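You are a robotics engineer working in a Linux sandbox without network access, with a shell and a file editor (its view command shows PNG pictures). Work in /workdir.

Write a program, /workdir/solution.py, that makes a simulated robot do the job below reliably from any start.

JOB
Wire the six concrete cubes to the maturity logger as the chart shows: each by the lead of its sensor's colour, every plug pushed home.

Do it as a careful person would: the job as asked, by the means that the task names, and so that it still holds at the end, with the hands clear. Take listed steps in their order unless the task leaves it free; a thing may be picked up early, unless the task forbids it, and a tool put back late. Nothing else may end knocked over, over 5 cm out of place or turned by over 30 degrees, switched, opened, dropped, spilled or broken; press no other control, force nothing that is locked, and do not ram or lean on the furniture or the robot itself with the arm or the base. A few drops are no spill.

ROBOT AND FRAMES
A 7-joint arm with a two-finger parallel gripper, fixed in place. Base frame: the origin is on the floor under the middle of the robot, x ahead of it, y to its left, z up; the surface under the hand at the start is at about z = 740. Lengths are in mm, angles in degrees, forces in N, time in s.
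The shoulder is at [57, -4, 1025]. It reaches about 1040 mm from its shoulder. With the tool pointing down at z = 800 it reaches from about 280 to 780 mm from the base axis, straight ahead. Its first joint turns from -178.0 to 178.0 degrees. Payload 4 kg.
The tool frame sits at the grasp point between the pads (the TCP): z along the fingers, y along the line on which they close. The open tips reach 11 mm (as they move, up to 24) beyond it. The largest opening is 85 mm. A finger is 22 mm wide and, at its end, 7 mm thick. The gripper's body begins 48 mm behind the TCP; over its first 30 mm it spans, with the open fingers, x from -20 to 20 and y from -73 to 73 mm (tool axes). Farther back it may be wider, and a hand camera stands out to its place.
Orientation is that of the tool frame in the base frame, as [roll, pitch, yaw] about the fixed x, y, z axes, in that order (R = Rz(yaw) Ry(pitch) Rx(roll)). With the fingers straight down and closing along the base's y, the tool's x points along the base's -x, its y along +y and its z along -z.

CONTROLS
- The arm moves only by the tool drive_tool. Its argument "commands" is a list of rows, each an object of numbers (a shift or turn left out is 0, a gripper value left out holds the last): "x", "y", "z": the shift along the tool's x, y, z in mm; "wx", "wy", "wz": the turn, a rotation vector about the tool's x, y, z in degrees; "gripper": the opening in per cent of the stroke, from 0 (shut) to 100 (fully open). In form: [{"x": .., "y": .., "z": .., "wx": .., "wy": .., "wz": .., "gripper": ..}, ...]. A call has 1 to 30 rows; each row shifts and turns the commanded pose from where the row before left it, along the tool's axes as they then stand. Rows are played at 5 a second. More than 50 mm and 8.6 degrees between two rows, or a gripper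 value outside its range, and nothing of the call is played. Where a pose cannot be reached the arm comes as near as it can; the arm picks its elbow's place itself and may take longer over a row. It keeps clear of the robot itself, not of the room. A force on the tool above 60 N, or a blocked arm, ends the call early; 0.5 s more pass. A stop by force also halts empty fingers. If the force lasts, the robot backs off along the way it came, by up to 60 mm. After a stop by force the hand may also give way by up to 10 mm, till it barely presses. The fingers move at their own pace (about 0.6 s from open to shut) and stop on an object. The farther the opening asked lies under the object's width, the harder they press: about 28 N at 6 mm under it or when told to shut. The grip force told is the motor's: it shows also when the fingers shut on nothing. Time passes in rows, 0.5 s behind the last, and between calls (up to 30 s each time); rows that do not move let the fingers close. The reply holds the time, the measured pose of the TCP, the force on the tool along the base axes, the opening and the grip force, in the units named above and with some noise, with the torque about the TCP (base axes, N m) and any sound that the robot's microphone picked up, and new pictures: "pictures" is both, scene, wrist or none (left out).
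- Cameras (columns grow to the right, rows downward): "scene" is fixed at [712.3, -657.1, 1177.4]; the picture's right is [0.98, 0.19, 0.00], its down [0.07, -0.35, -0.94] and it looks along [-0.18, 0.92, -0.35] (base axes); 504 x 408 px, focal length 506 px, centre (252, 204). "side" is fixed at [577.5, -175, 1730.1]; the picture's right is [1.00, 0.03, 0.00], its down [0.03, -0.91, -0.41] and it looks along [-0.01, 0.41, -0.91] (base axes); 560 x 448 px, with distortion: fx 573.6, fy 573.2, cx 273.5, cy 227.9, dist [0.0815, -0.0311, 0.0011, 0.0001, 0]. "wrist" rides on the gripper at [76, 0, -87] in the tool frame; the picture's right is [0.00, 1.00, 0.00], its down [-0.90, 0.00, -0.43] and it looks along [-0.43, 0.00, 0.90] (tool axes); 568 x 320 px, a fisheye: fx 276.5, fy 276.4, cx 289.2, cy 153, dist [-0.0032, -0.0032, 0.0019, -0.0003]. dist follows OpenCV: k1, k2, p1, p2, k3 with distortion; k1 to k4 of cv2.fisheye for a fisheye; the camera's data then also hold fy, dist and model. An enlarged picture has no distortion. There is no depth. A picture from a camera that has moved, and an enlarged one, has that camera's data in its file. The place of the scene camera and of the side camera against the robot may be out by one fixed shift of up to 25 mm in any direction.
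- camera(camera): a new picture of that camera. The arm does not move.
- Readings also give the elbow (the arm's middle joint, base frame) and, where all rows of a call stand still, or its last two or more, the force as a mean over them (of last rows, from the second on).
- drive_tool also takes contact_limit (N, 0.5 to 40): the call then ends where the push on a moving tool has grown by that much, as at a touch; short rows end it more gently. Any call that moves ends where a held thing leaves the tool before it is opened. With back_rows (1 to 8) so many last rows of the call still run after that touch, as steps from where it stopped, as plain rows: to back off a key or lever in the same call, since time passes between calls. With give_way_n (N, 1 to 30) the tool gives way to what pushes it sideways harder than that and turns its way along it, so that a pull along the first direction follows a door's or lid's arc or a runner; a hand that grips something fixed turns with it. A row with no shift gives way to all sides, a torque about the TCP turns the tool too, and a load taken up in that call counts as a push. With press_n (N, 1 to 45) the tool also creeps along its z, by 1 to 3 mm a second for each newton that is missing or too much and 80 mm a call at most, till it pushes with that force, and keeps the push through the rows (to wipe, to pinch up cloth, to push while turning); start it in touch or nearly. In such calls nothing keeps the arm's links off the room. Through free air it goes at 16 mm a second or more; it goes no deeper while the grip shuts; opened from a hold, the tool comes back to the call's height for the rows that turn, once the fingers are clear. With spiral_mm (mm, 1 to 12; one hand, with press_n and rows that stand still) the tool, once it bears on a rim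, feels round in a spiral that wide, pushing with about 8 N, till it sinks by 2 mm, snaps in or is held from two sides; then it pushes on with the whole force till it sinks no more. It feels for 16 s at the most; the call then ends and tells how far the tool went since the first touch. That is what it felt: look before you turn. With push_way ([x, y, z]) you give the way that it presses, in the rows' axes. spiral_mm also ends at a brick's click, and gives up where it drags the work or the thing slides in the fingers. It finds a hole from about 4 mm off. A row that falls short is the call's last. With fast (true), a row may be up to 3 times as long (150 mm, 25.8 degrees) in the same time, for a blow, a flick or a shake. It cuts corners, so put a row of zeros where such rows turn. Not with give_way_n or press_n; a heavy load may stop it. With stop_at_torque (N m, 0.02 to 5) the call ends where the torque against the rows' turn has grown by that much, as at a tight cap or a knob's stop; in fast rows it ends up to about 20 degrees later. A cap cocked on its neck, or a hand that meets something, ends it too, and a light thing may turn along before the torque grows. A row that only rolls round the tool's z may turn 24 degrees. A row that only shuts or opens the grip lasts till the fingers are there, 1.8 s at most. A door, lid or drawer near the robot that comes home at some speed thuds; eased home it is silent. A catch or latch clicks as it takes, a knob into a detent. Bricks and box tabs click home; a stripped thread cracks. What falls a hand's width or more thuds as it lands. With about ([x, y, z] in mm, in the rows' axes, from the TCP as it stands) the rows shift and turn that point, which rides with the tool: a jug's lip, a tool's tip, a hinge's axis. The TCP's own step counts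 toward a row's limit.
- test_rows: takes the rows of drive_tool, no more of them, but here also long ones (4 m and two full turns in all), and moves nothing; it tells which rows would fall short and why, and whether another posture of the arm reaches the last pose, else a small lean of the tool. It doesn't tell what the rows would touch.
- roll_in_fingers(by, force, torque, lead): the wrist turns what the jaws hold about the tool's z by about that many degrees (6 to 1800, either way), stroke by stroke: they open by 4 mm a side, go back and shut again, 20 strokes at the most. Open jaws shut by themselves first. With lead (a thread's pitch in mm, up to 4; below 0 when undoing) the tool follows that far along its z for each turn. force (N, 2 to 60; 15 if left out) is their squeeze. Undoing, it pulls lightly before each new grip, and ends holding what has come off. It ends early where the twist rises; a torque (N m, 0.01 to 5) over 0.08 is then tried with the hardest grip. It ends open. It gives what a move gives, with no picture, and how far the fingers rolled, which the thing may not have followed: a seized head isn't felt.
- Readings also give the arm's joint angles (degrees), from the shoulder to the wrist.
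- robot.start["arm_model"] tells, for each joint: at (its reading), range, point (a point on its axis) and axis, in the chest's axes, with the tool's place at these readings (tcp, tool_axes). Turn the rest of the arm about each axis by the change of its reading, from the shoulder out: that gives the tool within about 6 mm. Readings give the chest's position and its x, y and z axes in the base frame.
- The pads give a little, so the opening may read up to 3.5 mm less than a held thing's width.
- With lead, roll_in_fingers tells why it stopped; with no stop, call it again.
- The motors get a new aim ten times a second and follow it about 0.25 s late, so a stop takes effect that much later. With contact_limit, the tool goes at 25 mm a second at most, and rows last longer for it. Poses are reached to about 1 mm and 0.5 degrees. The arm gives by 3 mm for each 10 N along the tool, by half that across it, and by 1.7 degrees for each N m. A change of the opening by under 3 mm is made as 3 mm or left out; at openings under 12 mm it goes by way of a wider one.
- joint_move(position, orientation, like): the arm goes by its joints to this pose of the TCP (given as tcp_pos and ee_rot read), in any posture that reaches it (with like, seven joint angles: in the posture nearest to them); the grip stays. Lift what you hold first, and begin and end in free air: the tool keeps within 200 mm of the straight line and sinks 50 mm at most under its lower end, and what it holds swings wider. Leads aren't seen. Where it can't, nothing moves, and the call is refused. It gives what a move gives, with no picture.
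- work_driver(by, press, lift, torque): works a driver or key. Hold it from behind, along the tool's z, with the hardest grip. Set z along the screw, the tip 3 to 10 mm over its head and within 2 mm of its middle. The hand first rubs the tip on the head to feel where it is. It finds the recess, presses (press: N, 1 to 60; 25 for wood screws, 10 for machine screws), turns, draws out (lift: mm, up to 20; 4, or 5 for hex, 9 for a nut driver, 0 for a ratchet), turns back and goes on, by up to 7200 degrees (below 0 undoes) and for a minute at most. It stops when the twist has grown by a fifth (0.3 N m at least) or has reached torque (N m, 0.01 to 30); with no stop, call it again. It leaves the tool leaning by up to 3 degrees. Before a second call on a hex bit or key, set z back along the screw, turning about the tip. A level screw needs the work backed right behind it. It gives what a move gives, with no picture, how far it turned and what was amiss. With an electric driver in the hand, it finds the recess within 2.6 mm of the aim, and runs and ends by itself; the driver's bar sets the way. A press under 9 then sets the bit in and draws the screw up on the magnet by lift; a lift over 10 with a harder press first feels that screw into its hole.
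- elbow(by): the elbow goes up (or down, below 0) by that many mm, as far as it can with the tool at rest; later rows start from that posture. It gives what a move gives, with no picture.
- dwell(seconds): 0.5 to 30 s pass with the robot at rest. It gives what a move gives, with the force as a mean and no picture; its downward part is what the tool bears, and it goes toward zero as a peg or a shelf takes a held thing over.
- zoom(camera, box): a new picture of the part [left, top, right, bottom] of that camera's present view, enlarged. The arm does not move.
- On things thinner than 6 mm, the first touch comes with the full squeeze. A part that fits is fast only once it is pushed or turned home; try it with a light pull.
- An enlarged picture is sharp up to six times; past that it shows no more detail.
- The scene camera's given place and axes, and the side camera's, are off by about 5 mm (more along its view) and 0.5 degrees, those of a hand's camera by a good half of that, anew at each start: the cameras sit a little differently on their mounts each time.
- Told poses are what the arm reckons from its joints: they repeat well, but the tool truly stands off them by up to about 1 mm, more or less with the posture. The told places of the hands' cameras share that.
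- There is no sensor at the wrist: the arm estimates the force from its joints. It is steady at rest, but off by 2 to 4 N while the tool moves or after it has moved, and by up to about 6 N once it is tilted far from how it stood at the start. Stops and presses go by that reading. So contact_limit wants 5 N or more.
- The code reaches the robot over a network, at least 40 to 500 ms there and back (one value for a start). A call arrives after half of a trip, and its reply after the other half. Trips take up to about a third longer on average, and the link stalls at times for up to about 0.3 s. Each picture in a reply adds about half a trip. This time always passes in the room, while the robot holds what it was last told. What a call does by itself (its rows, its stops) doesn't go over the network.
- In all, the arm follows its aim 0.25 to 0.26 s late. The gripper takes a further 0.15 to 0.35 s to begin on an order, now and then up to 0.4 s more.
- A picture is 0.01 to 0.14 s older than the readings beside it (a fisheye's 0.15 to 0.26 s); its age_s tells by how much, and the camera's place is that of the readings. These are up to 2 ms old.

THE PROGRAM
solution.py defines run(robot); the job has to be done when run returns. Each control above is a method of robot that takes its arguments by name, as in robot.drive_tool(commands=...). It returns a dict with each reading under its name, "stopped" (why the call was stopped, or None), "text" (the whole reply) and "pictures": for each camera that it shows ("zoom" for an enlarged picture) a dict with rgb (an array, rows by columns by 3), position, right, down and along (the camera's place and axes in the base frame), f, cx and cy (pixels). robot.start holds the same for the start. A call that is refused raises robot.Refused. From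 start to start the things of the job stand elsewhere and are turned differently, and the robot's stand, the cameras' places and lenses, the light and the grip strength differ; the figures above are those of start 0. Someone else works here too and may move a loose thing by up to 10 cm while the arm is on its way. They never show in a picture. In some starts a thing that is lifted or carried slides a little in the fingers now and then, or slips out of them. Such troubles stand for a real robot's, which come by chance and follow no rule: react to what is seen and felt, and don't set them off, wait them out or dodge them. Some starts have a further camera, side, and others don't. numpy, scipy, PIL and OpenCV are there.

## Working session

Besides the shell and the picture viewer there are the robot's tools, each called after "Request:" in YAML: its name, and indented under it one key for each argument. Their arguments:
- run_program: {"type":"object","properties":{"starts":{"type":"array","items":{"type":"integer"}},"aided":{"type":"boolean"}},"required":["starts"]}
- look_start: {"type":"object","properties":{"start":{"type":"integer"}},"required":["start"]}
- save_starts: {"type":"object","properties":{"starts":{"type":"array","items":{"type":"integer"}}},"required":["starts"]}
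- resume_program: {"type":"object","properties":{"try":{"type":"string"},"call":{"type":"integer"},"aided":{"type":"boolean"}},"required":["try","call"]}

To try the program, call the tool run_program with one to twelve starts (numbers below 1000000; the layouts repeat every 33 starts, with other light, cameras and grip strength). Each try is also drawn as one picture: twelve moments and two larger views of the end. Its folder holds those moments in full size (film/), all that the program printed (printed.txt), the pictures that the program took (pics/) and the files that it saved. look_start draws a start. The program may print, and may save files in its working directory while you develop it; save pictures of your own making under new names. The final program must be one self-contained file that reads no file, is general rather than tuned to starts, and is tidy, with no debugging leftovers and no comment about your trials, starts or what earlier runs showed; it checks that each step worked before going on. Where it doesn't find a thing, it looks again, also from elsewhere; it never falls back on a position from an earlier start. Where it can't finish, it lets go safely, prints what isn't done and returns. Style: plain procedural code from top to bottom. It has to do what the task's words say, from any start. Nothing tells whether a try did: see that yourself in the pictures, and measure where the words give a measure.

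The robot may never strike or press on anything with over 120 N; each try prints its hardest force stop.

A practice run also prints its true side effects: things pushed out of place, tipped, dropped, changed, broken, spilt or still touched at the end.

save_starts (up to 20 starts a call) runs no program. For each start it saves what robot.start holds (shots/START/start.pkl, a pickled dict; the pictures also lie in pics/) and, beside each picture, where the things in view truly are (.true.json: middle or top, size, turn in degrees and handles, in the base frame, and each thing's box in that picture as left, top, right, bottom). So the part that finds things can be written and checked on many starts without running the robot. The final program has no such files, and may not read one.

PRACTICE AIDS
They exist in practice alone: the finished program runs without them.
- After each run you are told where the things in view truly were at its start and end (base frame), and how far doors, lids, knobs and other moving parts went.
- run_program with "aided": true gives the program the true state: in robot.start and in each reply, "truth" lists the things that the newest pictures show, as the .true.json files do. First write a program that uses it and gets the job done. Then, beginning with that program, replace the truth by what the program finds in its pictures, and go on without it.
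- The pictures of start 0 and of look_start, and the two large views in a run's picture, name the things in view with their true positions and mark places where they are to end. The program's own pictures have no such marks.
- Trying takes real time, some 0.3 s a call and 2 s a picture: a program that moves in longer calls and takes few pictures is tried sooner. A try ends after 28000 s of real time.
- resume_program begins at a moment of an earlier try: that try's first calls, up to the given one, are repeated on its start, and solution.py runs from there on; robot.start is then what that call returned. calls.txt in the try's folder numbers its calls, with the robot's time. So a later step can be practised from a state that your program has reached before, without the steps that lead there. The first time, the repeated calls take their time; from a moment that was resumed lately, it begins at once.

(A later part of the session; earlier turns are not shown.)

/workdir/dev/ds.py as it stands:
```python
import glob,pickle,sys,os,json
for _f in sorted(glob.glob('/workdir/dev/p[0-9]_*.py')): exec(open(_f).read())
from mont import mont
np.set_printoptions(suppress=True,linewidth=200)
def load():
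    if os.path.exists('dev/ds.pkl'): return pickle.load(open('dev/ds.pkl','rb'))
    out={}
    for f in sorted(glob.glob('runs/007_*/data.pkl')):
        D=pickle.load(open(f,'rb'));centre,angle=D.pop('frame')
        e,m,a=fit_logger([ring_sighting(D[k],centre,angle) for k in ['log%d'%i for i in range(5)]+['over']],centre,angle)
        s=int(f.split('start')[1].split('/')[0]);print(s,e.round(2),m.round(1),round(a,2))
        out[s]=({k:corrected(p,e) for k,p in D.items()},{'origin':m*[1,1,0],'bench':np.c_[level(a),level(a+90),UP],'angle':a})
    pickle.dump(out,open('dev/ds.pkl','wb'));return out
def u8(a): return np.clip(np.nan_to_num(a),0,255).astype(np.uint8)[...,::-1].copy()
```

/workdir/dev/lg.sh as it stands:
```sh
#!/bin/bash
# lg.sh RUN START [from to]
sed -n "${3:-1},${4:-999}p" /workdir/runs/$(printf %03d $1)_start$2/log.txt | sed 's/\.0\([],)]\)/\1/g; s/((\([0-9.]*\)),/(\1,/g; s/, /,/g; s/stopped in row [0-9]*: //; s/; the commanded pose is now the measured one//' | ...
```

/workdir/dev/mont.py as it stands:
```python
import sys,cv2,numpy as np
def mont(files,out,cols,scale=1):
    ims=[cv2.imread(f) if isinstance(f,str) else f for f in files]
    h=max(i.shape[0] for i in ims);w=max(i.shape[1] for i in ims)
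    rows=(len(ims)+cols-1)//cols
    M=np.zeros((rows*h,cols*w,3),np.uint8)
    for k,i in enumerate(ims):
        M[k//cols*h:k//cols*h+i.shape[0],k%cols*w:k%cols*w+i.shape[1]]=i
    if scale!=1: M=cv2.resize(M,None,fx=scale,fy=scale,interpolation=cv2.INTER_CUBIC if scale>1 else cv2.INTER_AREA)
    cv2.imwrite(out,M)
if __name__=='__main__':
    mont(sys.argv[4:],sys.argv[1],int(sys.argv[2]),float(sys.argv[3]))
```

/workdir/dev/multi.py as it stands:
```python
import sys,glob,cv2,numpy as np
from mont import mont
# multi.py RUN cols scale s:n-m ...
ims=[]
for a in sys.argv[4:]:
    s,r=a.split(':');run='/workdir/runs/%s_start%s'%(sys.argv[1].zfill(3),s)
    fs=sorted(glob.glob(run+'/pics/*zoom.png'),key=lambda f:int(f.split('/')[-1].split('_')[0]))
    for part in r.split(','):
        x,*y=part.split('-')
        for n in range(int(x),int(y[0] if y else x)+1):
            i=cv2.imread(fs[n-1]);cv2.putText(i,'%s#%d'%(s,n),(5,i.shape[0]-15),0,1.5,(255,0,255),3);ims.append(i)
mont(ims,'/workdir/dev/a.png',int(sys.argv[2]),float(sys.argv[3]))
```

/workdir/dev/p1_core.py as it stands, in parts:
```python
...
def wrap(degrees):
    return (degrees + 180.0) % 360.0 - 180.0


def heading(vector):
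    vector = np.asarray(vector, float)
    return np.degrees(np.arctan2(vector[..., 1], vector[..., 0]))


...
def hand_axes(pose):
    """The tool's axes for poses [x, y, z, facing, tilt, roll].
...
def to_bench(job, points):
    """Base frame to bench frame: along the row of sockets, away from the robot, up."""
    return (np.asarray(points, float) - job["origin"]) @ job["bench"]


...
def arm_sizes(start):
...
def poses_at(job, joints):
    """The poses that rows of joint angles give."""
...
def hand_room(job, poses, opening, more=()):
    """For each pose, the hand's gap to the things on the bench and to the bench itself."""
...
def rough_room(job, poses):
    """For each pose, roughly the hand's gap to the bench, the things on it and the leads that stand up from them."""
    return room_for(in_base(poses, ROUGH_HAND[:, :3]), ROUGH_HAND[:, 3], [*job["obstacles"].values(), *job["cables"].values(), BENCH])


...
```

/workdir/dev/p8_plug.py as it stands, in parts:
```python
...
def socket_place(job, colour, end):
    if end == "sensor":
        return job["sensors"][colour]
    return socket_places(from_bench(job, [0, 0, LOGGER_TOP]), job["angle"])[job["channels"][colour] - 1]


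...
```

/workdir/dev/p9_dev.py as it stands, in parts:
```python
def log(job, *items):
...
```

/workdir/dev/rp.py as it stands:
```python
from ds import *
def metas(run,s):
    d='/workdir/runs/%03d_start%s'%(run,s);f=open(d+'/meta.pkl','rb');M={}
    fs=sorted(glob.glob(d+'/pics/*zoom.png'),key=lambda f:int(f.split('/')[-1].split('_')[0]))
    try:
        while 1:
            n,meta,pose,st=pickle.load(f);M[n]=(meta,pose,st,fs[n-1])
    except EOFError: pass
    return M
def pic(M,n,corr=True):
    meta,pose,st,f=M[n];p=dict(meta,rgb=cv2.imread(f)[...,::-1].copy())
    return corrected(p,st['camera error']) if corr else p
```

View /workdir/dev/a.png

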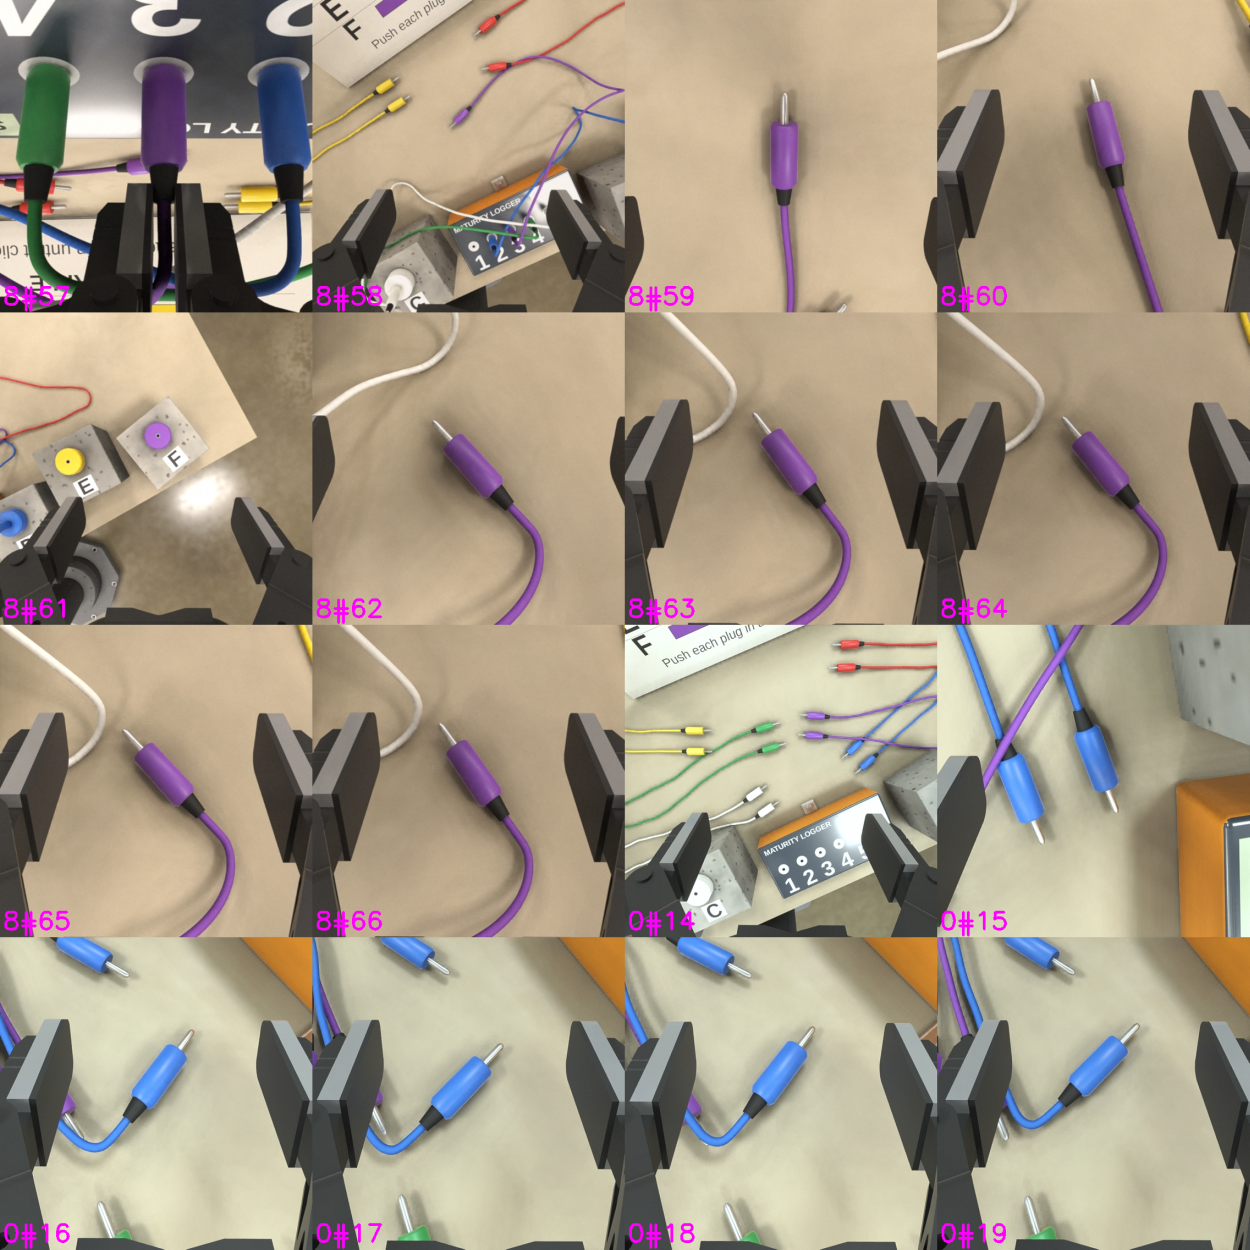

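```bash
cd /workdir; dev/lg.sh 15 10 34 46; awk '$2>290 && $2<345' runs/015_start10/calls.txt | tr '\n' ';'; echo; dev/lg.sh 15 13 54 114 | grep -v "way\|take\|laid"
```

```text
226 #17 == white sensor
226 #17   way 25.71 25.71 n 4 turn 158.53 flips 0 top 1019.77 q [46,28,28,80,-17,57,13]
241 #18 white [(0.89,[-92,138],-29)] (12,[0,50,0])
241 #18   way 15.27 21.72 n 2 turn -102.20 flips 0 top 1022.31 q [64,77,31,35,11,100,-122]
256 #19  near [(0.75,[1,-0.5],1)]
265 #19  take True touch 0.43 width 11.70 miss 1.85 up 1.20
267 #19   way 44.84 44.84 n 6 turn -87.39 flips 0 top 980.00 q [66,14,0,134,-94,-28,-124]
275 #19   REFUSED [412.5,361.1,980,-149.2,-48.8,0] [57.8,13.2,0,129.7,-67.9,-21.6,-132.1] [65,29,28,104,-24,35,-162]
275 #19   REFUSED [358.2,312.9,931.1,-160.1,-40.1,0] [65.7,13.8,0,133.8,-93.7,-27.5,-124] [65,29,28,104,-24,35,-162]
275 #19  CARRY FAILED 11.70
275 #19  spot [-40,150] turn 15.00 cost 7.14
275 #19   way 7.26 7.26 n 2 turn 80.62 flips 0 top 900.09 q [62,68,16,59,32,77,-125]
284 #19  laid True 1.69 11.70
134 295.4 s joint_move;135 297.4 s drive_tool;136 298.7 s dwell;137 298.9 s zoom;138 307.1 s joint_move;139 308.2 s drive_tool;140 309.4 s dwell;141 309.6 s zoom;142 311.5 s drive_tool;143 312.8 s drive_tool;144 315.2 s drive_tool;145 316.3 s drive_tool;146 318.0 s drive_tool;147 319.5 s drive_tool;148 321.7 s joint_move;149 324.4 s joint_move;150 327.0 s joint_move;151 329.7 s joint_move;152 331.7 s joint_move;153 335.1 s joint_move;154 337.0 s joint_move;155 338.1 s dwell;156 338.3 s zoom;157 339.5 s drive_tool;158 341.0 s drive_tool;159 344.5 s drive_tool;
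328 #23 == white logger
350 #24 white [(0.94,[13,130],31),(0.93,[-6,161],31)] (62,[0,10,0])
357 #25  near [(0.99,[0.4,0.7],2),(0.98,[31,18.8],3)]
367 #25  spot [-80,170] turn -15.00 cost 11.15
393 #26  near [(1,[1.5,-1.7],41)]
404 #26  spot [-80,170] turn -30.00 cost 6.18
421 #27  near [(1,[-0.1,-0.8],49)]
430 #28  near [(0.98,[-0.7,0.4],2)]
440 #28  spot [-80,170] turn -45.00 cost 9.10
458 #29  near [(1,[1,-1.7],38)]
468 #29  spot [-80,170] turn -15.00 cost 3.17
484 #30  near [(1,[-2.2,-4.7],40)]
496 #31  near [(0.95,[-2,1.1],2)]
505 #31  spot [-80,170] turn -45.00 cost 9.41
508 #31   REFUSED [485.6,-141.9,835,-40.5,29.9,-0.1] [-7.6,28,0,130.8,105.5,16.4,-135.4] [19,38,53,115,132,-39,-149]
508 #31   REFUSED [489.3,-139.2,870,-67.5,29.9,-0.1] [0.6,27.5,0,118.3,54.1,34.8,-113.7] [19,38,53,115,132,-39,-149]
508 #31   REFUSED [490.6,-138.2,835,-76.5,9.9,-0.1] [-29.6,34.6,-26.1,107.6,36.2,42.9,-95.8] [19,38,53,115,132,-39,-149]
510 #31   MISS [-0.6,-0.4,2.1,1.9,-0.1,-0.1] [1.5,0.6,1.1]
528 #32  near [(1,[1.3,-3.2],40)]
539 #32  spot [-80,170] turn -30.00 cost 6.28
555 #33  near [(1,[-1.3,-2.9],51)]
564 #34  near [(0.96,[-1,0.1],4)]
574 #34  spot [-80,170] turn -45.00 cost 9.28
594 #35  near [(1,[-0,-2],41)]
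604 #35  spot [-80,170] turn -30.00 cost 6.17
```

```bash
cd /workdir; awk '$2>262 && $2<286' runs/015_start10/calls.txt | tr '\n' ';'; cp solution.py old/v15.py; cat > solution.py <<'E'
import numpy as np
from scipy.spatial.transform import Rotation
exec(open('/workdir/old/v15.py').read().split('# ---------------------------------------------------------------- seeing the logger')[0]) if False else None
E
python3 - <<'E'
src=open('/workdir/dev/p1_core.py').read()
src+='''

def run(robot):
    r = robot.dwell(seconds=0.5)
    print(r["joint angles"], r["tcp_pos"], r["gripper_width"])
    for pose, q in (([412.5,361.1,980,-149.2,-48.8,0],[57.8,13.2,0,129.7,-67.9,-21.6,-132.1]),([358.2,312.9,931.1,-160.1,-40.1,0],[65.7,13.8,0,133.8,-93.7,-27.5,-124])):
        pose = np.array(pose)
        angles = Rotation.from_matrix(hand_axes(pose)).as_euler("xyz", degrees=True)
        for like in (q, None):
            try:
                k = {"like": like} if like else {}
                r = robot.joint_move(position=pose[:3].tolist(), orientation=angles.tolist(), **k)
                print("ok", like, r["joint angles"], r["t"])
                break
            except robot.Refused as e:
                print("refused", like, e)
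'''
open('/workdir/solution.py','w').write(src)
E
```

```text
120 262.3 s drive_tool;121 263.4 s drive_tool;122 265.1 s drive_tool;123 266.7 s drive_tool;124 268.4 s joint_move;125 271.1 s joint_move;126 272.6 s joint_move;127 274.6 s joint_move;128 280.1 s joint_move;129 281.6 s joint_move;130 282.6 s drive_tool;131 284.3 s drive_tool;
```

Request:
resume_program:
  try: "015_start10"
  call: 127

```text
start 10: the program ran to its end; ended at 282 s after 4 calls; force stops 0; side effects: ml white lead b is still touched; picture: runs/016_start10/film.png
truly, at the start (base frame, mm): green probe lead middle [476.0, 434.0, 743.0]; green probe plug middle [603.0, 323.0, 746.0], turned 37.0 degrees; green probe plug middle [633.0, 347.0, 746.0], turned 57.0 degrees; red probe lead middle [842.0, 166.0, 742.0]; red probe plug middle [713.0, 287.0, 746.0], turned 41.0 degrees; red probe plug middle [740.0, 310.0, 746.0], turned 41.0 degrees; white probe lead middle [379.0, 453.0, 743.0]; white probe plug middle [485.0, 312.0, 746.0], turned -137.0 degrees; white probe plug middle [511.0, 336.0, 746.0], turned -132.0 degrees; blue probe lead middle [759.0, 65.0, 742.0]; blue probe plug middle [624.0, 178.0, 746.0], turned -136.0 degrees; blue probe plug middle [649.0, 203.0, 746.0], turned -136.0 degrees; yellow probe lead middle [455.0, 583.0, 742.0]; yellow probe plug middle [560.0, 440.0, 746.0], turned 42.0 degrees; yellow probe plug middle [586.0, 464.0, 746.0], turned 42.0 degrees; purple probe lead middle [793.0, 138.0, 742.0]
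truly, at the end (base frame, mm): green probe lead middle [449.0, 397.0, 795.0]; green probe plug middle [549.0, 367.0, 753.0], turned 0.0 degrees; green probe plug middle [636.0, 351.0, 746.0], turned 57.0 degrees; red probe lead middle [842.0, 166.0, 742.0]; red probe plug middle [713.0, 287.0, 746.0], turned 41.0 degrees; red probe plug middle [740.0, 310.0, 746.0], turned 41.0 degrees; white probe lead middle [427.0, 312.0, 837.0]; white probe plug middle [523.0, 142.0, 804.0], turned -151.0 degrees; white probe plug middle [375.0, 320.0, 913.0], turned -92.0 degrees; blue probe lead middle [759.0, 65.0, 742.0]; blue probe plug middle [624.0, 178.0, 746.0], turned -136.0 degrees; blue probe plug middle [649.0, 203.0, 746.0], turned -136.0 degrees; yellow probe lead middle [455.0, 583.0, 742.0]; yellow probe plug middle [560.0, 440.0, 746.0], turned 42.0 degrees; yellow probe plug middle [586.0, 464.0, 746.0], turned 42.0 degrees; purple probe lead middle [793.0, 138.0, 742.0]
[65.3, 29.3, 28.5, 103.6, -24.4, 34.7, -162.0] [432.4, 373.2, 897.4] 11.7
refused [57.8, 13.2, 0, 129.7, -67.9, -21.6, -132.1] it found no way there; nothing moved
ok None [88.9, 14.7, 37.9, 130.9, -50.3, -12.4, -151.3] 279.3
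ok [65.7, 13.8, 0, 133.8, -93.7, -27.5, -124] [65.3, 13.8, -0.4, 133.7, -94.1, -27.7, -123.5] 282.3
```

```bash
cd /workdir; cat > dev/t16.py <<'E'
from rp import *
import re,ast
for s in (0,8,9,10,13):
    M=metas(15,s);last=None
    for l in open('runs/015_start%d/log.txt'%s):
        if 'REFUSED' in l:
            n=int(l.split()[1][1:]);job=M[n][2]
            pose,q,q0=[np.array(ast.literal_eval(x)) for x in re.findall(r'\[.*?\]',l)]
            if last is not None and (q0==last).all(): continue
            last=q0
            Q=np.linspace(q0,q,21);P=poses_at(job,Q)
            line=np.linspace(P[0,:3],P[-1,:3],50)
            ax=hand_axes(P)
            print(s,n,q0,q.round(),'dev %.0f'%cdist(P[:,:3],line).min(1).max(),'z',P[[0,-1],2].round(),'min %.0f'%P[:,2].min(),'room',rough_room(job,P)[[0,-1]].round(),rough_room(job,P).min().round(),hand_room(job,P,12).min().round(),'tilt',P[[0,10,-1],4].round(),'roll',np.abs(P[:,5]).max().round(),to_bench(job,P[[0,-1],:3])[:,:2].round().tolist())
E
python3 dev/t16.py
```

```text
0 49 [-32.  68. -51.  66.  91.  18. 134.] [-21.  56.   0.  60. 128. -35.  74.] dev 41 z [883. 911.] min 883 room [32. 32.] 32.0 33.0 tilt [-54. -62. -47.] roll 3.0 [[399.0, 162.0], [406.0, 86.0]]
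0 105 [-44.  50. -60.  84.  74.  18. 146.] [-34.  47. -20.  65. 115. -33.  93.] dev 22 z [1025. 1090.] min 1025 room [55. 93.] 55.0 104.0 tilt [-56. -71. -68.] roll 0.0 [[312.0, 116.0], [406.0, 87.0]]
8 60 [-36.  59. -53.  73.  64.  21. 160.] [-30.  47. -20.  84. 102. -17. 110.] dev 28 z [935. 940.] min 935 room [30. 20.] 20.0 48.0 tilt [-50. -58. -56.] roll 4.0 [[346.0, 138.0], [332.0, 85.0]]
9 41 [  78.   32.   29.  110.  -48.   16. -142.] [  68.   23.    0.  126.  -75.  -15. -126.] dev 18 z [885. 896.] min 885 room [63. 33.] 33.0 42.0 tilt [-30. -35. -37.] roll 2.0 [[-384.0, 176.0], [-399.0, 109.0]]
9 52 [-36.  60. -51.  75.  83.  16. 139.] [-23.  51.   0.  72. 120. -36.  89.] dev 30 z [929. 911.] min 911 room [23. 33.] 23.0 33.0 tilt [-54. -60. -47.] roll 3.0 [[361.0, 138.0], [364.0, 50.0]]
9 89 [-38.  56. -58.  78.  71.  22. 151.] [-35.  33. -26.  96. 101. -14. 106.] dev 24 z [ 971. 1030.] min 971 room [30. 54.] 30.0 90.0 tilt [-52. -59. -58.] roll 3.0 [[312.0, 147.0], [266.0, 64.0]]
10 19 [  65.   29.   28.  104.  -24.   35. -162.] [  58.   13.    0.  130.  -68.  -22. -132.] dev 60 z [899. 980.] min 899 room [23. 92.] 23.0 44.0 tilt [-17. -37. -49.] roll 7.0 [[-178.0, 90.0], [-184.0, 77.0]]
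13 31 [  19.   38.   53.  115.  132.  -39. -149.] [  -8.   28.    0.  131.  106.   16. -135.] dev 28 z [841. 835.] min 818 room [60. 49.] 39.0 49.0 tilt [10. 21. 30.] roll 3.0 [[-77.0, 153.0], [-79.0, 164.0]]
13 43 [-92.  31. -63. 126.  62.  18. 147.] [-90.  23. -38. 135.  94. -18. 135.] dev 15 z [900. 905.] min 900 room [43. 34.] 30.0 82.0 tilt [-30. -37. -40.] roll 2.0 [[52.0, 107.0], [33.0, 75.0]]
13 50 [-97.  54. -59.  90.  60.  19. 166.] [-90.  42. -22.  96. 102. -28. 121.] dev 41 z [929. 940.] min 929 room [37. 45.] 37.0 48.0 tilt [-47. -56. -55.] roll 4.0 [[361.0, 147.0], [351.0, 95.0]]
```

```bash
cd /workdir; python3 - <<'E'
src=open('/workdir/dev/p1_core.py').read()
src+='''

def jm(job, q, like=True):
    robot = job["robot"]
    pose = poses_at(job, np.array([q], float))[0]
    angles = Rotation.from_matrix(hand_axes(pose)).as_euler("xyz", degrees=True)
    t = job["t"]
    try:
        r = robot.joint_move(position=pose[:3].tolist(), orientation=angles.tolist(), **({"like": [float(v) for v in q]} if like else {}))
        job["t"] = r["t"]
        print("  ok", np.round(q).tolist(), "off %.0f" % np.abs(np.array(r["joint angles"]) - q).max(), "dt %.1f" % (r["t"] - t))
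        return True
    except robot.Refused as e:
        print("  REFUSED", np.round(q).tolist(), str(e)[:30])
        return False


def run(robot):
    job = {"robot": robot, "arm": arm_sizes(robot.start), "t": 0}
    print(robot.start["arm_model"]["range"])
    robot.drive_tool(commands=[{"gripper": 14.0}, {"x": 0.0}, {"x": 0.0}])
    for q0, q1 in (([65, 29, 28, 104, -24, 35, -162], [57.8, 13.2, 0, 129.7, -67.9, -21.6, -132.1]),
                   ([-38, 56, -58, 78, 71, 22, 151], [-35, 33, -26, 96, 101, -14, 106]),):
        q0, q1 = np.array(q0, float), np.array(q1, float)
        print("case")
        jm(job, q0 - [0, 15, 0, 0, 0, 0, 0]) or jm(job, q0 - [0, 15, 0, 0, 0, 0, 0], False)
        jm(job, q0)
        if not jm(job, q1):
            for part in (0.25, 0.5, 0.75, 1):
                jm(job, q0 + part * (q1 - q0))
        jm(job, q0)
        jm(job, q0 - [0, 15, 0, 0, 0, 0, 0])
        jm(job, [9, 5, 0, 110, 0, 47, 0])
'''
open('/workdir/solution.py','w').write(src)
E
```

```text
(no output)
```

Request:
run_program:
  starts: [10]

```text
start 10: the program ran to its end; ended at 65 s after 13 calls; force stops 0; side effects: none; picture: runs/017_start10/film.png
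truly, at the start (base frame, mm): green probe lead middle [476.0, 434.0, 743.0]; green probe plug middle [603.0, 323.0, 746.0], turned 37.0 degrees; green probe plug middle [633.0, 347.0, 746.0], turned 57.0 degrees; red probe lead middle [842.0, 166.0, 742.0]; red probe plug middle [713.0, 287.0, 746.0], turned 41.0 degrees; red probe plug middle [740.0, 310.0, 746.0], turned 41.0 degrees; white probe lead middle [379.0, 453.0, 743.0]; white probe plug middle [485.0, 312.0, 746.0], turned -137.0 degrees; white probe plug middle [511.0, 336.0, 746.0], turned -132.0 degrees; blue probe lead middle [759.0, 65.0, 742.0]; blue probe plug middle [624.0, 178.0, 746.0], turned -136.0 degrees; blue probe plug middle [649.0, 203.0, 746.0], turned -136.0 degrees; yellow probe lead middle [455.0, 583.0, 742.0]; yellow probe plug middle [560.0, 440.0, 746.0], turned 42.0 degrees; yellow probe plug middle [586.0, 464.0, 746.0], turned 42.0 degrees; purple probe lead middle [793.0, 138.0, 742.0]
truly, at the end (base frame, mm): green probe lead middle [476.0, 434.0, 743.0]; green probe plug middle [603.0, 323.0, 746.0], turned 37.0 degrees; green probe plug middle [633.0, 347.0, 746.0], turned 57.0 degrees; red probe lead middle [842.0, 166.0, 742.0]; red probe plug middle [713.0, 287.0, 746.0], turned 41.0 degrees; red probe plug middle [740.0, 310.0, 746.0], turned 41.0 degrees; white probe lead middle [379.0, 453.0, 743.0]; white probe plug middle [485.0, 312.0, 746.0], turned -137.0 degrees; white probe plug middle [511.0, 336.0, 746.0], turned -132.0 degrees; blue probe lead middle [759.0, 65.0, 742.0]; blue probe plug middle [624.0, 178.0, 746.0], turned -136.0 degrees; blue probe plug middle [649.0, 203.0, 746.0], turned -136.0 degrees; yellow probe lead middle [455.0, 583.0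, 742.0]; yellow probe plug middle [560.0, 440.0, 746.0], turned 42.0 degrees; yellow probe plug middle [586.0, 464.0, 746.0], turned 42.0 degrees; purple probe lead middle [793.0, 138.0, 742.0]
[[-175.0, 175.0], [-126.0, 126.0], [-175.0, 175.0], [2.0, 145.0], [-175.0, 175.0], [-117.0, 117.0], [-175.0, 175.0]]
case
  ok [65.0, 14.0, 28.0, 104.0, -24.0, 35.0, -162.0] off 1 dt 17.4
  ok [65.0, 29.0, 28.0, 104.0, -24.0, 35.0, -162.0] off 1 dt 1.6
  ok [58.0, 13.0, 0.0, 130.0, -68.0, -22.0, -132.0] off 1 dt 3.8
  ok [65.0, 29.0, 28.0, 104.0, -24.0, 35.0, -162.0] off 1 dt 3.7
  ok [65.0, 14.0, 28.0, 104.0, -24.0, 35.0, -162.0] off 2 dt 1.5
  ok [9, 5, 0, 110, 0, 47, 0] off 7 dt 9.0
case
  ok [-38.0, 41.0, -58.0, 78.0, 71.0, 22.0, 151.0] off 2 dt 8.4
  ok [-38.0, 56.0, -58.0, 78.0, 71.0, 22.0, 151.0] off 2 dt 1.6
  ok [-35.0, 33.0, -26.0, 96.0, 101.0, -14.0, 106.0] off 1 dt 3.1
  ok [-38.0, 56.0, -58.0, 78.0, 71.0, 22.0, 151.0] off 2 dt 3.2
  ok [-38.0, 41.0, -58.0, 78.0, 71.0, 22.0, 151.0] off 2 dt 2.3
  ok [9, 5, 0, 110, 0, 47, 0] off 6 dt 9.2
```

```bash
cd /workdir; python3 - <<'E'
src=open('/workdir/solution.py').read().split('def run(robot)')[0]
src+='''
def run(robot):
    job = {"robot": robot, "arm": arm_sizes(robot.start) if "arm_model" in robot.start else None, "t": 0}
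    if job["arm"] is None:
        job["arm"] = ARM
    q0, q1 = np.array([65.3, 29.3, 28.5, 103.6, -24.4, 34.7, -162.0]), np.array([57.8, 13.2, 0, 129.7, -67.9, -21.6, -132.1])
    print("shrinking")
    for part in (1, 0.9, 0.8, 0.7, 0.6, 0.5, 0.4, 0.3):
        if jm(job, q0 + part * (q1 - q0)):
            print(part)
            break
    print("rest")
    jm(job, q1)
    print("back")
    if not jm(job, q0):
        for part in (0.75, 0.5, 0.25, 0):
            jm(job, q0 + part * (q1 - q0))
    print("quarters")
    for part in (0.25, 0.5, 0.75, 1):
        jm(job, q0 + part * (q1 - q0))
    print("only j6")
    jm(job, q1 + [0, 0, 0, 0, 0, 40, 0])
    jm(job, q1)
    print("back")
    jm(job, q0 - [0, 12, 0, 0, 0, 0, 0])
    jm(job, q1)
'''
import pickle,sys
sys.path.insert(0,'/workdir/dev')
from rp import *
arm=metas(15,10)[19][2]['arm']
src=src.replace('def run(robot)','ARM = %s\n\ndef run(robot)'%repr(arm).replace('array','np.array'))
open('/workdir/solution.py','w').write(src)
E
```

```text
(no output)
```

Request:
resume_program:
  try: "015_start10"
  call: 127

```text
start 10: the program ran to its end; ended at 300 s after 17 calls; force stops 0; side effects: ml white lead b is still touched; picture: runs/018_start10/film.png
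truly, at the start (base frame, mm): green probe lead middle [476.0, 434.0, 743.0]; green probe plug middle [603.0, 323.0, 746.0], turned 37.0 degrees; green probe plug middle [633.0, 347.0, 746.0], turned 57.0 degrees; red probe lead middle [842.0, 166.0, 742.0]; red probe plug middle [713.0, 287.0, 746.0], turned 41.0 degrees; red probe plug middle [740.0, 310.0, 746.0], turned 41.0 degrees; white probe lead middle [379.0, 453.0, 743.0]; white probe plug middle [485.0, 312.0, 746.0], turned -137.0 degrees; white probe plug middle [511.0, 336.0, 746.0], turned -132.0 degrees; blue probe lead middle [759.0, 65.0, 742.0]; blue probe plug middle [624.0, 178.0, 746.0], turned -136.0 degrees; blue probe plug middle [649.0, 203.0, 746.0], turned -136.0 degrees; yellow probe lead middle [455.0, 583.0, 742.0]; yellow probe plug middle [560.0, 440.0, 746.0], turned 42.0 degrees; yellow probe plug middle [586.0, 464.0, 746.0], turned 42.0 degrees; purple probe lead middle [793.0, 138.0, 742.0]
truly, at the end (base frame, mm): green probe lead middle [450.0, 423.0, 801.0]; green probe plug middle [474.0, 420.0, 752.0], turned 68.0 degrees; green probe plug middle [633.0, 353.0, 746.0], turned 58.0 degrees; red probe lead middle [842.0, 166.0, 742.0]; red probe plug middle [713.0, 287.0, 746.0], turned 41.0 degrees; red probe plug middle [740.0, 310.0, 746.0], turned 41.0 degrees; white probe lead middle [442.0, 323.0, 850.0]; white probe plug middle [523.0, 142.0, 804.0], turned -151.0 degrees; white probe plug middle [430.0, 372.0, 964.0], turned -81.0 degrees; blue probe lead middle [759.0, 65.0, 742.0]; blue probe plug middle [624.0, 178.0, 746.0], turned -136.0 degrees; blue probe plug middle [649.0, 203.0, 746.0], turned -136.0 degrees; yellow probe lead middle [455.0, 583.0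, 742.0]; yellow probe plug middle [560.0, 440.0, 746.0], turned 42.0 degrees; yellow probe plug middle [586.0, 464.0, 746.0], turned 42.0 degrees; purple probe lead middle [793.0, 138.0, 742.0]
shrinking
  REFUSED [58.0, 13.0, 0.0, 130.0, -68.0, -22.0, -132.0] it found no way there; nothing
  REFUSED [59.0, 15.0, 3.0, 127.0, -64.0, -16.0, -135.0] it found no way there; nothing
  ok [59.0, 16.0, 6.0, 124.0, -59.0, -10.0, -138.0] off 1 dt 279.0
0.8
rest
  ok [58.0, 13.0, 0.0, 130.0, -68.0, -22.0, -132.0] off 1 dt 1.5
back
  REFUSED [65.0, 29.0, 28.0, 104.0, -24.0, 35.0, -162.0] it found no way there; nothing
  ok [60.0, 17.0, 7.0, 123.0, -57.0, -8.0, -140.0] off 4 dt 1.7
  ok [62.0, 21.0, 14.0, 117.0, -46.0, 7.0, -147.0] off 3 dt 1.6
  ok [63.0, 25.0, 21.0, 110.0, -35.0, 21.0, -155.0] off 1 dt 1.6
  ok [65.0, 29.0, 28.0, 104.0, -24.0, 35.0, -162.0] off 1 dt 1.6
quarters
  ok [63.0, 25.0, 21.0, 110.0, -35.0, 21.0, -155.0] off 1 dt 1.6
  ok [62.0, 21.0, 14.0, 117.0, -46.0, 7.0, -147.0] off 4 dt 1.6
  ok [60.0, 17.0, 7.0, 123.0, -57.0, -8.0, -140.0] off 2 dt 1.6
  ok [58.0, 13.0, 0.0, 130.0, -68.0, -22.0, -132.0] off 2 dt 1.6
only j6
  ok [58.0, 13.0, 0.0, 130.0, -68.0, 18.0, -132.0] off 2 dt 2.9
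  ok [58.0, 13.0, 0.0, 130.0, -68.0, -22.0, -132.0] off 1 dt 2.9
back
  REFUSED [65.0, 17.0, 28.0, 104.0, -24.0, 35.0, -162.0] it found no way there; nothing
  ok [58.0, 13.0, 0.0, 130.0, -68.0, -22.0, -132.0] off 1 dt 1.0
```

```bash
cd /workdir; dev/lg.sh 15 10 127 203 | grep -v "way\|spot"; dev/lg.sh 15 8 305 340| grep -v "way\|spot"
```

```text
742 #44 == purple sensor
764 #45 purple [(0.99,[56,227],122)] (66,[0,10,0])
773 #46  near [(0.98,[-0.2,0],0)]
779 #46  take False touch 11.70 width 0.00 miss 12.65 up 3.60
789 #47 purple [(0.99,[56,227],120)] (66,[-180,0,0])
807 #48  near [(0.99,[0.4,1.4],1)]
813 #48  take False touch 12.10 width 0.00 miss 12.68 up 3.60
833 #49 purple [(0.99,[56,227],121)] (66,[0,20,0])
842 #50  near [(1,[-0.5,0.7],1)]
852 #50  take False touch 0.59 width 11.70 miss 1.28 up 1.20
860 #50  laid True 1.03 11.70
870 #51  near [(1,[-0.5,1.6],6)]
878 #51  take True touch 0.43 width 11.70 miss 2.25 up 1.20
901 #52  hole facing -75.00 0.98 [-0.8,-0.7] fit (1.8,-1,(0.88))
907 #52  poke 0 0 depth 8.42 11.70
914 #53  boot 11.70
914 #53  push 11.70 click 0
922 #54  boot 0.00
922 #54  push 0.00 click 0
928 #55  boot 0.00
928 #55  push 0.00 click 0
934 #56  boot 0.00
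934 #56  push 0.00 click 0
984 #62 purple [(0.4,[131,30],-145)] None
1004 #64 purple [(0.91,[440,84],-126)] (83,[-180,20,-7])
1010 #65  near [(0.87,[-1.7,0.2],-1)]
1020 #65  take False touch 3.83 width 11.20 miss 4.32 up 1.20
1037 #65  laid True 1.44 11.70
1060 #66  near [(1,[4.1,0.5],12)]
1069 #66  take True touch 0.43 width 12.30 miss 1.72 up 1.20
1088 #67  hole facing -75.00 0.98 [-0.9,-0.5] fit ((-0.8),2,(0.96))
1095 #67  poke 0 0 depth 9.13 11.70
1102 #68  boot 11.70
1102 #68  push 11.70 click 0
1108 #69  boot 6.80
1111 #69   bear (18,0,0) [8.1,0,0] [6.4,1.6,-0.7] [0,1.8,0.5] 6.80 0 
1113 #69   bear (30,0,0) [10,-0.7,0.3] [15.5,2.6,-1.1] [-0.9,4.1,2.3] 6.80 0 
1115 #69   bear (36,0,0) [9.2,-1.2,0.5] [22.3,6.7,-0.7] [-3.2,10,4.2] 7.30 0 
1117 #69   bear (38,-3,0) [7.1,-2.5,0.3] [-1.9,2.5,0.4] [-34.1,11.4,-0.5] 7.30 0 
1119 #69   bear (3,0,0) [0,-1.1,-0.2] [-3,2,-0.3] [-36,10,-0.8] 7.30 0 
1119 #69  push 6.80 click 0
1125 #70  boot 0.00
1125 #70  push 0.00 click 0
1131 #71  boot 0.00
1131 #71  push 0.00 click 0
1176 #78 purple [(0.33,[129,61],-136)] None
1609 #96  laid True 0.55 12.20
1625 #97  near [(0.99,[-19.2,1.9],-16)]
1633 #97  take True touch 0.63 width 12.20 miss 2.64 up 1.20
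1658 #98  hole facing -95.00 0.98 [-0.6,-0] fit ((-1.2),0,(1.06))
1664 #98  poke 0 0 depth 8.81 12.20
1671 #99  boot 12.20
1671 #99  push 12.20 click 0
1685 #100  boot 6.60
1688 #100   bear (18,0,0) [8.1,0,0] [7.2,-0.4,-0.7] [0,0.4,0.5] 6.60 0 
1690 #100   bear (30,0,0) [10,0.2,0.3] [16.6,-1,-1.9] [-0.3,0.3,1.9] 6.60 0 
1692 #100   bear (36,0,0) [8.7,0.4,0.9] [22.8,1.7,-1.3] [-1.8,1.9,1.5] 7.30 0 
1693 #100   bear (38,-3,0) [6.8,-2.1,0.6] [27.8,3.8,-1.7] [-3.9,5.3,2.5] 7.30 0 
1695 #100   bear (40,3,0) [5.5,-0.4,0.8] [30,2.6,-2.4] [-6,4.8,1.4] 7.70 0 
1697 #100   bear (42,0,-3) [5.4,-1.2,-0.3] [0.9,-0.2,0.9] [-40.8,11.1,-0.9] 0.70 0 the held thing left the tool
1698 #100   bear (3,0,0) [0,0.1,-0.4] [1.1,-0,0.8] [-40.8,11.1,-0.9] 0.70 0 
1698 #100  push 6.60 click 0
1705 #101  boot 0.00
1705 #101  push 0.00 click 0
1710 #102  boot 0.00
1710 #102  push 0.00 click 0
```

```bash
cd /workdir; python3 dev/multi.py 15 4 0.55 10:45,46,52-55,67-71 8:98-102
```

```text
(no output)
```

View /workdir/dev/a.png

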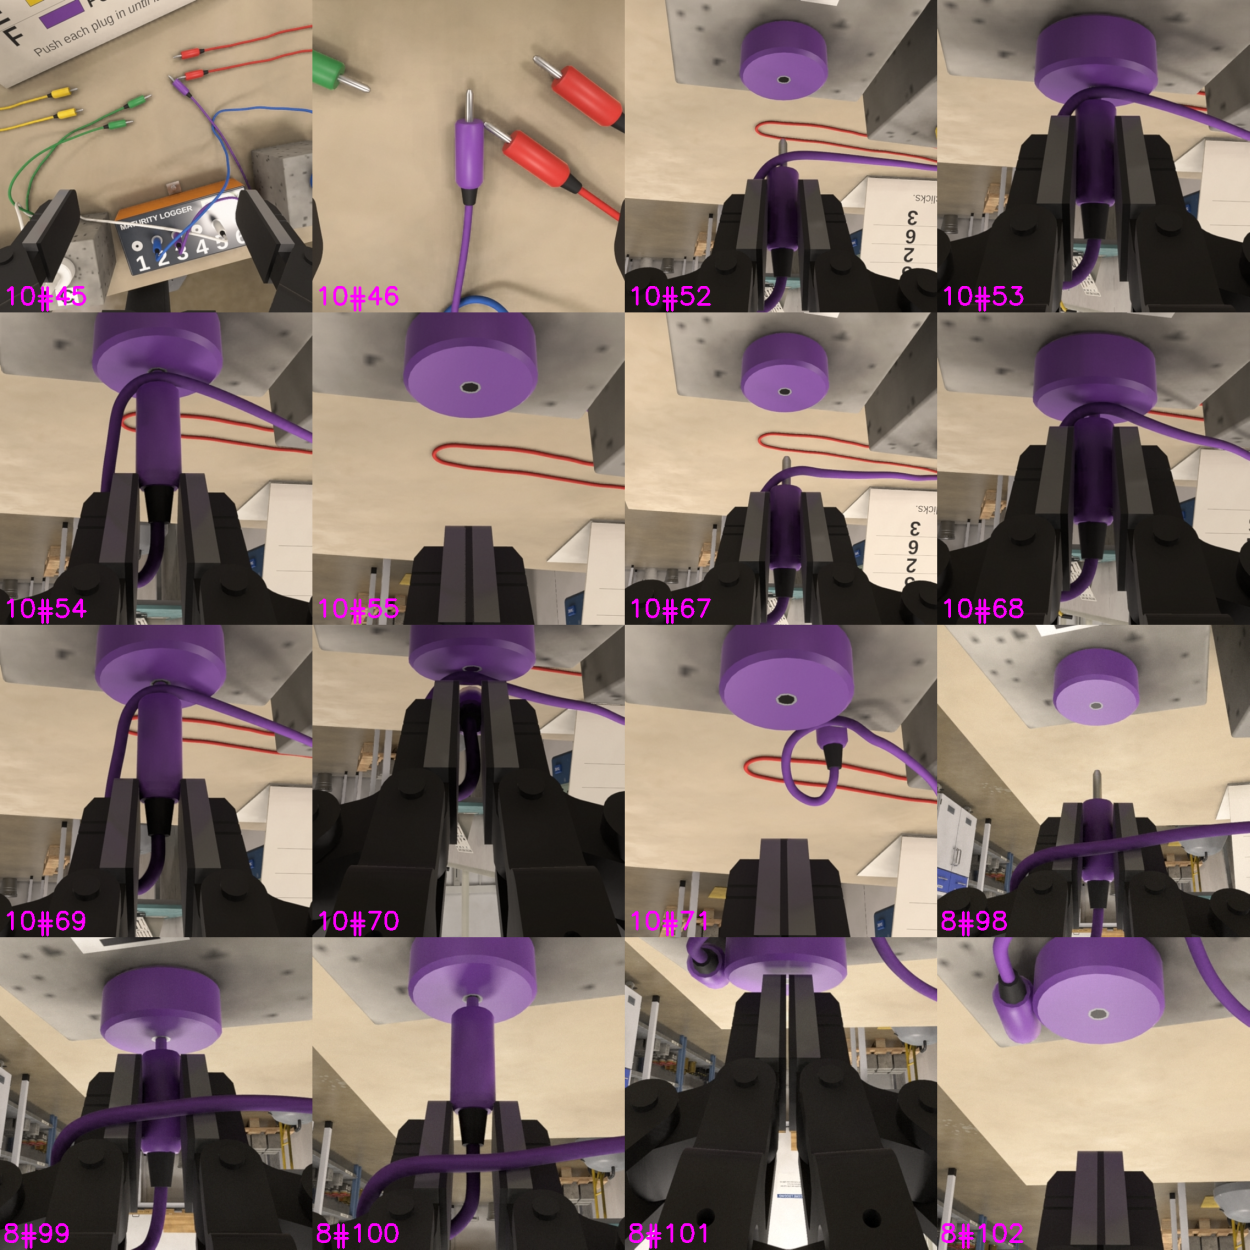

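```bash
cd /workdir; cat > dev/t17.py <<'E'
from rp import *
import re
run=int(sys.argv[1]);cols=sys.argv[2].split(',');ims=[]
for d in sorted(glob.glob('runs/%03d_start*'%run)):
    s=int(d.split('start')[1]);M=metas(run,s);first=False
    for l in open(d+'/log.txt'):
        w=l.split();n=int(w[1][1:])
        if w[2]=='==': cur=w[3:5]
        if w[2]=='take': first=True
        if w[2]=='way': turn=float(w[8])
        if w[2]=='hole' and first:
            first=False
            if cur[1]!='sensor' or cur[0] not in cols: continue
            job=M[n+1][2] if n+1 in M else M[n][2];p=job['held']['pose'];q=M[n][1]
            a=socket_place(job,cur[0],'logger')
            r0=(p[3]-heading(a-p[:3]))%360;da=wrap(heading(a-q[:3])-heading(a-p[:3]))
            r1=r0+turn-da
            print(s,n,cur[0],to_bench(job,p[:3])[:2].round(),'face %d turn %d rel %d -> %d'%(wrap(p[3]-job['angle']),turn,r0,r1),'' if 0<r1<360 else 'CROSS')
            i=cv2.imread(M[n][3]);cv2.putText(i,'%d#%d %d>%d'%(s,n,r0,r1),(5,45),0,1.6,(255,0,255) if 0<r1<360 else (0,0,255),4);ims.append(i)
mont(ims,'dev/a.png',7,0.36)
E
python3 dev/t17.py 15 purple,green,yellow,red
```

```text
0 64 green [-27. 226.] face -11 turn -103 rel 67 -> -113 CROSS
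0 75 yellow [-111.  214.] face 168 turn 126 rel 216 -> 483 CROSS
0 88 red [146. 227.] face 130 turn 99 rel 266 -> 228 
10 52 purple [ 11. 257.] face 128 turn 156 rel 224 -> 470 CROSS
10 67 purple [104. 173.] face -3 turn -71 rel 121 -> 110 
10 90 green [-26. 164.] face 60 turn -175 rel 136 -> -115 CROSS
10 100 yellow [-90. 210.] face 162 turn 138 rel 212 -> 480 CROSS
10 113 red [ 51. 213.] face 48 turn -163 rel 170 -> -123 CROSS
13 54 purple [ 42. 189.] face -34 turn -80 rel 72 -> 62 
13 65 green [ -8. 216.] face 44 turn -159 rel 127 -> -116 CROSS
13 85 yellow [-165.  190.] face 57 turn -117 rel 95 -> 121 
13 90 yellow [-169.  222.] face 59 turn -119 rel 100 -> 121 
13 106 red [ 52. 242.] face 75 turn 154 rel 194 -> 234 
13 109 red [ 25. 252.] face 97 turn 127 rel 210 -> 230 
3 46 purple [-161.  145.] face -175 turn 76 rel 229 -> 444 CROSS
3 59 green [-139.  268.] face 6 turn -121 rel 66 -> -120 CROSS
3 73 yellow [-92. 122.] face -60 turn -9 rel 334 -> 470 CROSS
3 84 red [-28. 217.] face 71 turn 158 rel 175 -> 230 
8 36 green [-27. 156.] face 4 turn -119 rel 79 -> -117 CROSS
8 78 red [  1. 163.] face 171 turn 58 rel 288 -> 226 
8 88 yellow [-78. 236.] face 138 turn 156 rel 194 -> 476 CROSS
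8 98 purple [-96. 200.] face 89 turn 175 rel 157 -> 450 CROSS
9 42 green [-83. 219.] face -21 turn -93 rel 43 -> -114 CROSS
9 68 yellow [-173.  209.] face 166 turn 127 rel 206 -> 482 CROSS
9 80 red [ 73. 222.] face 110 turn 119 rel 235 -> 229 
9 92 purple [-136.  175.] face -164 turn 29 rel 251 -> 403 CROSS
```

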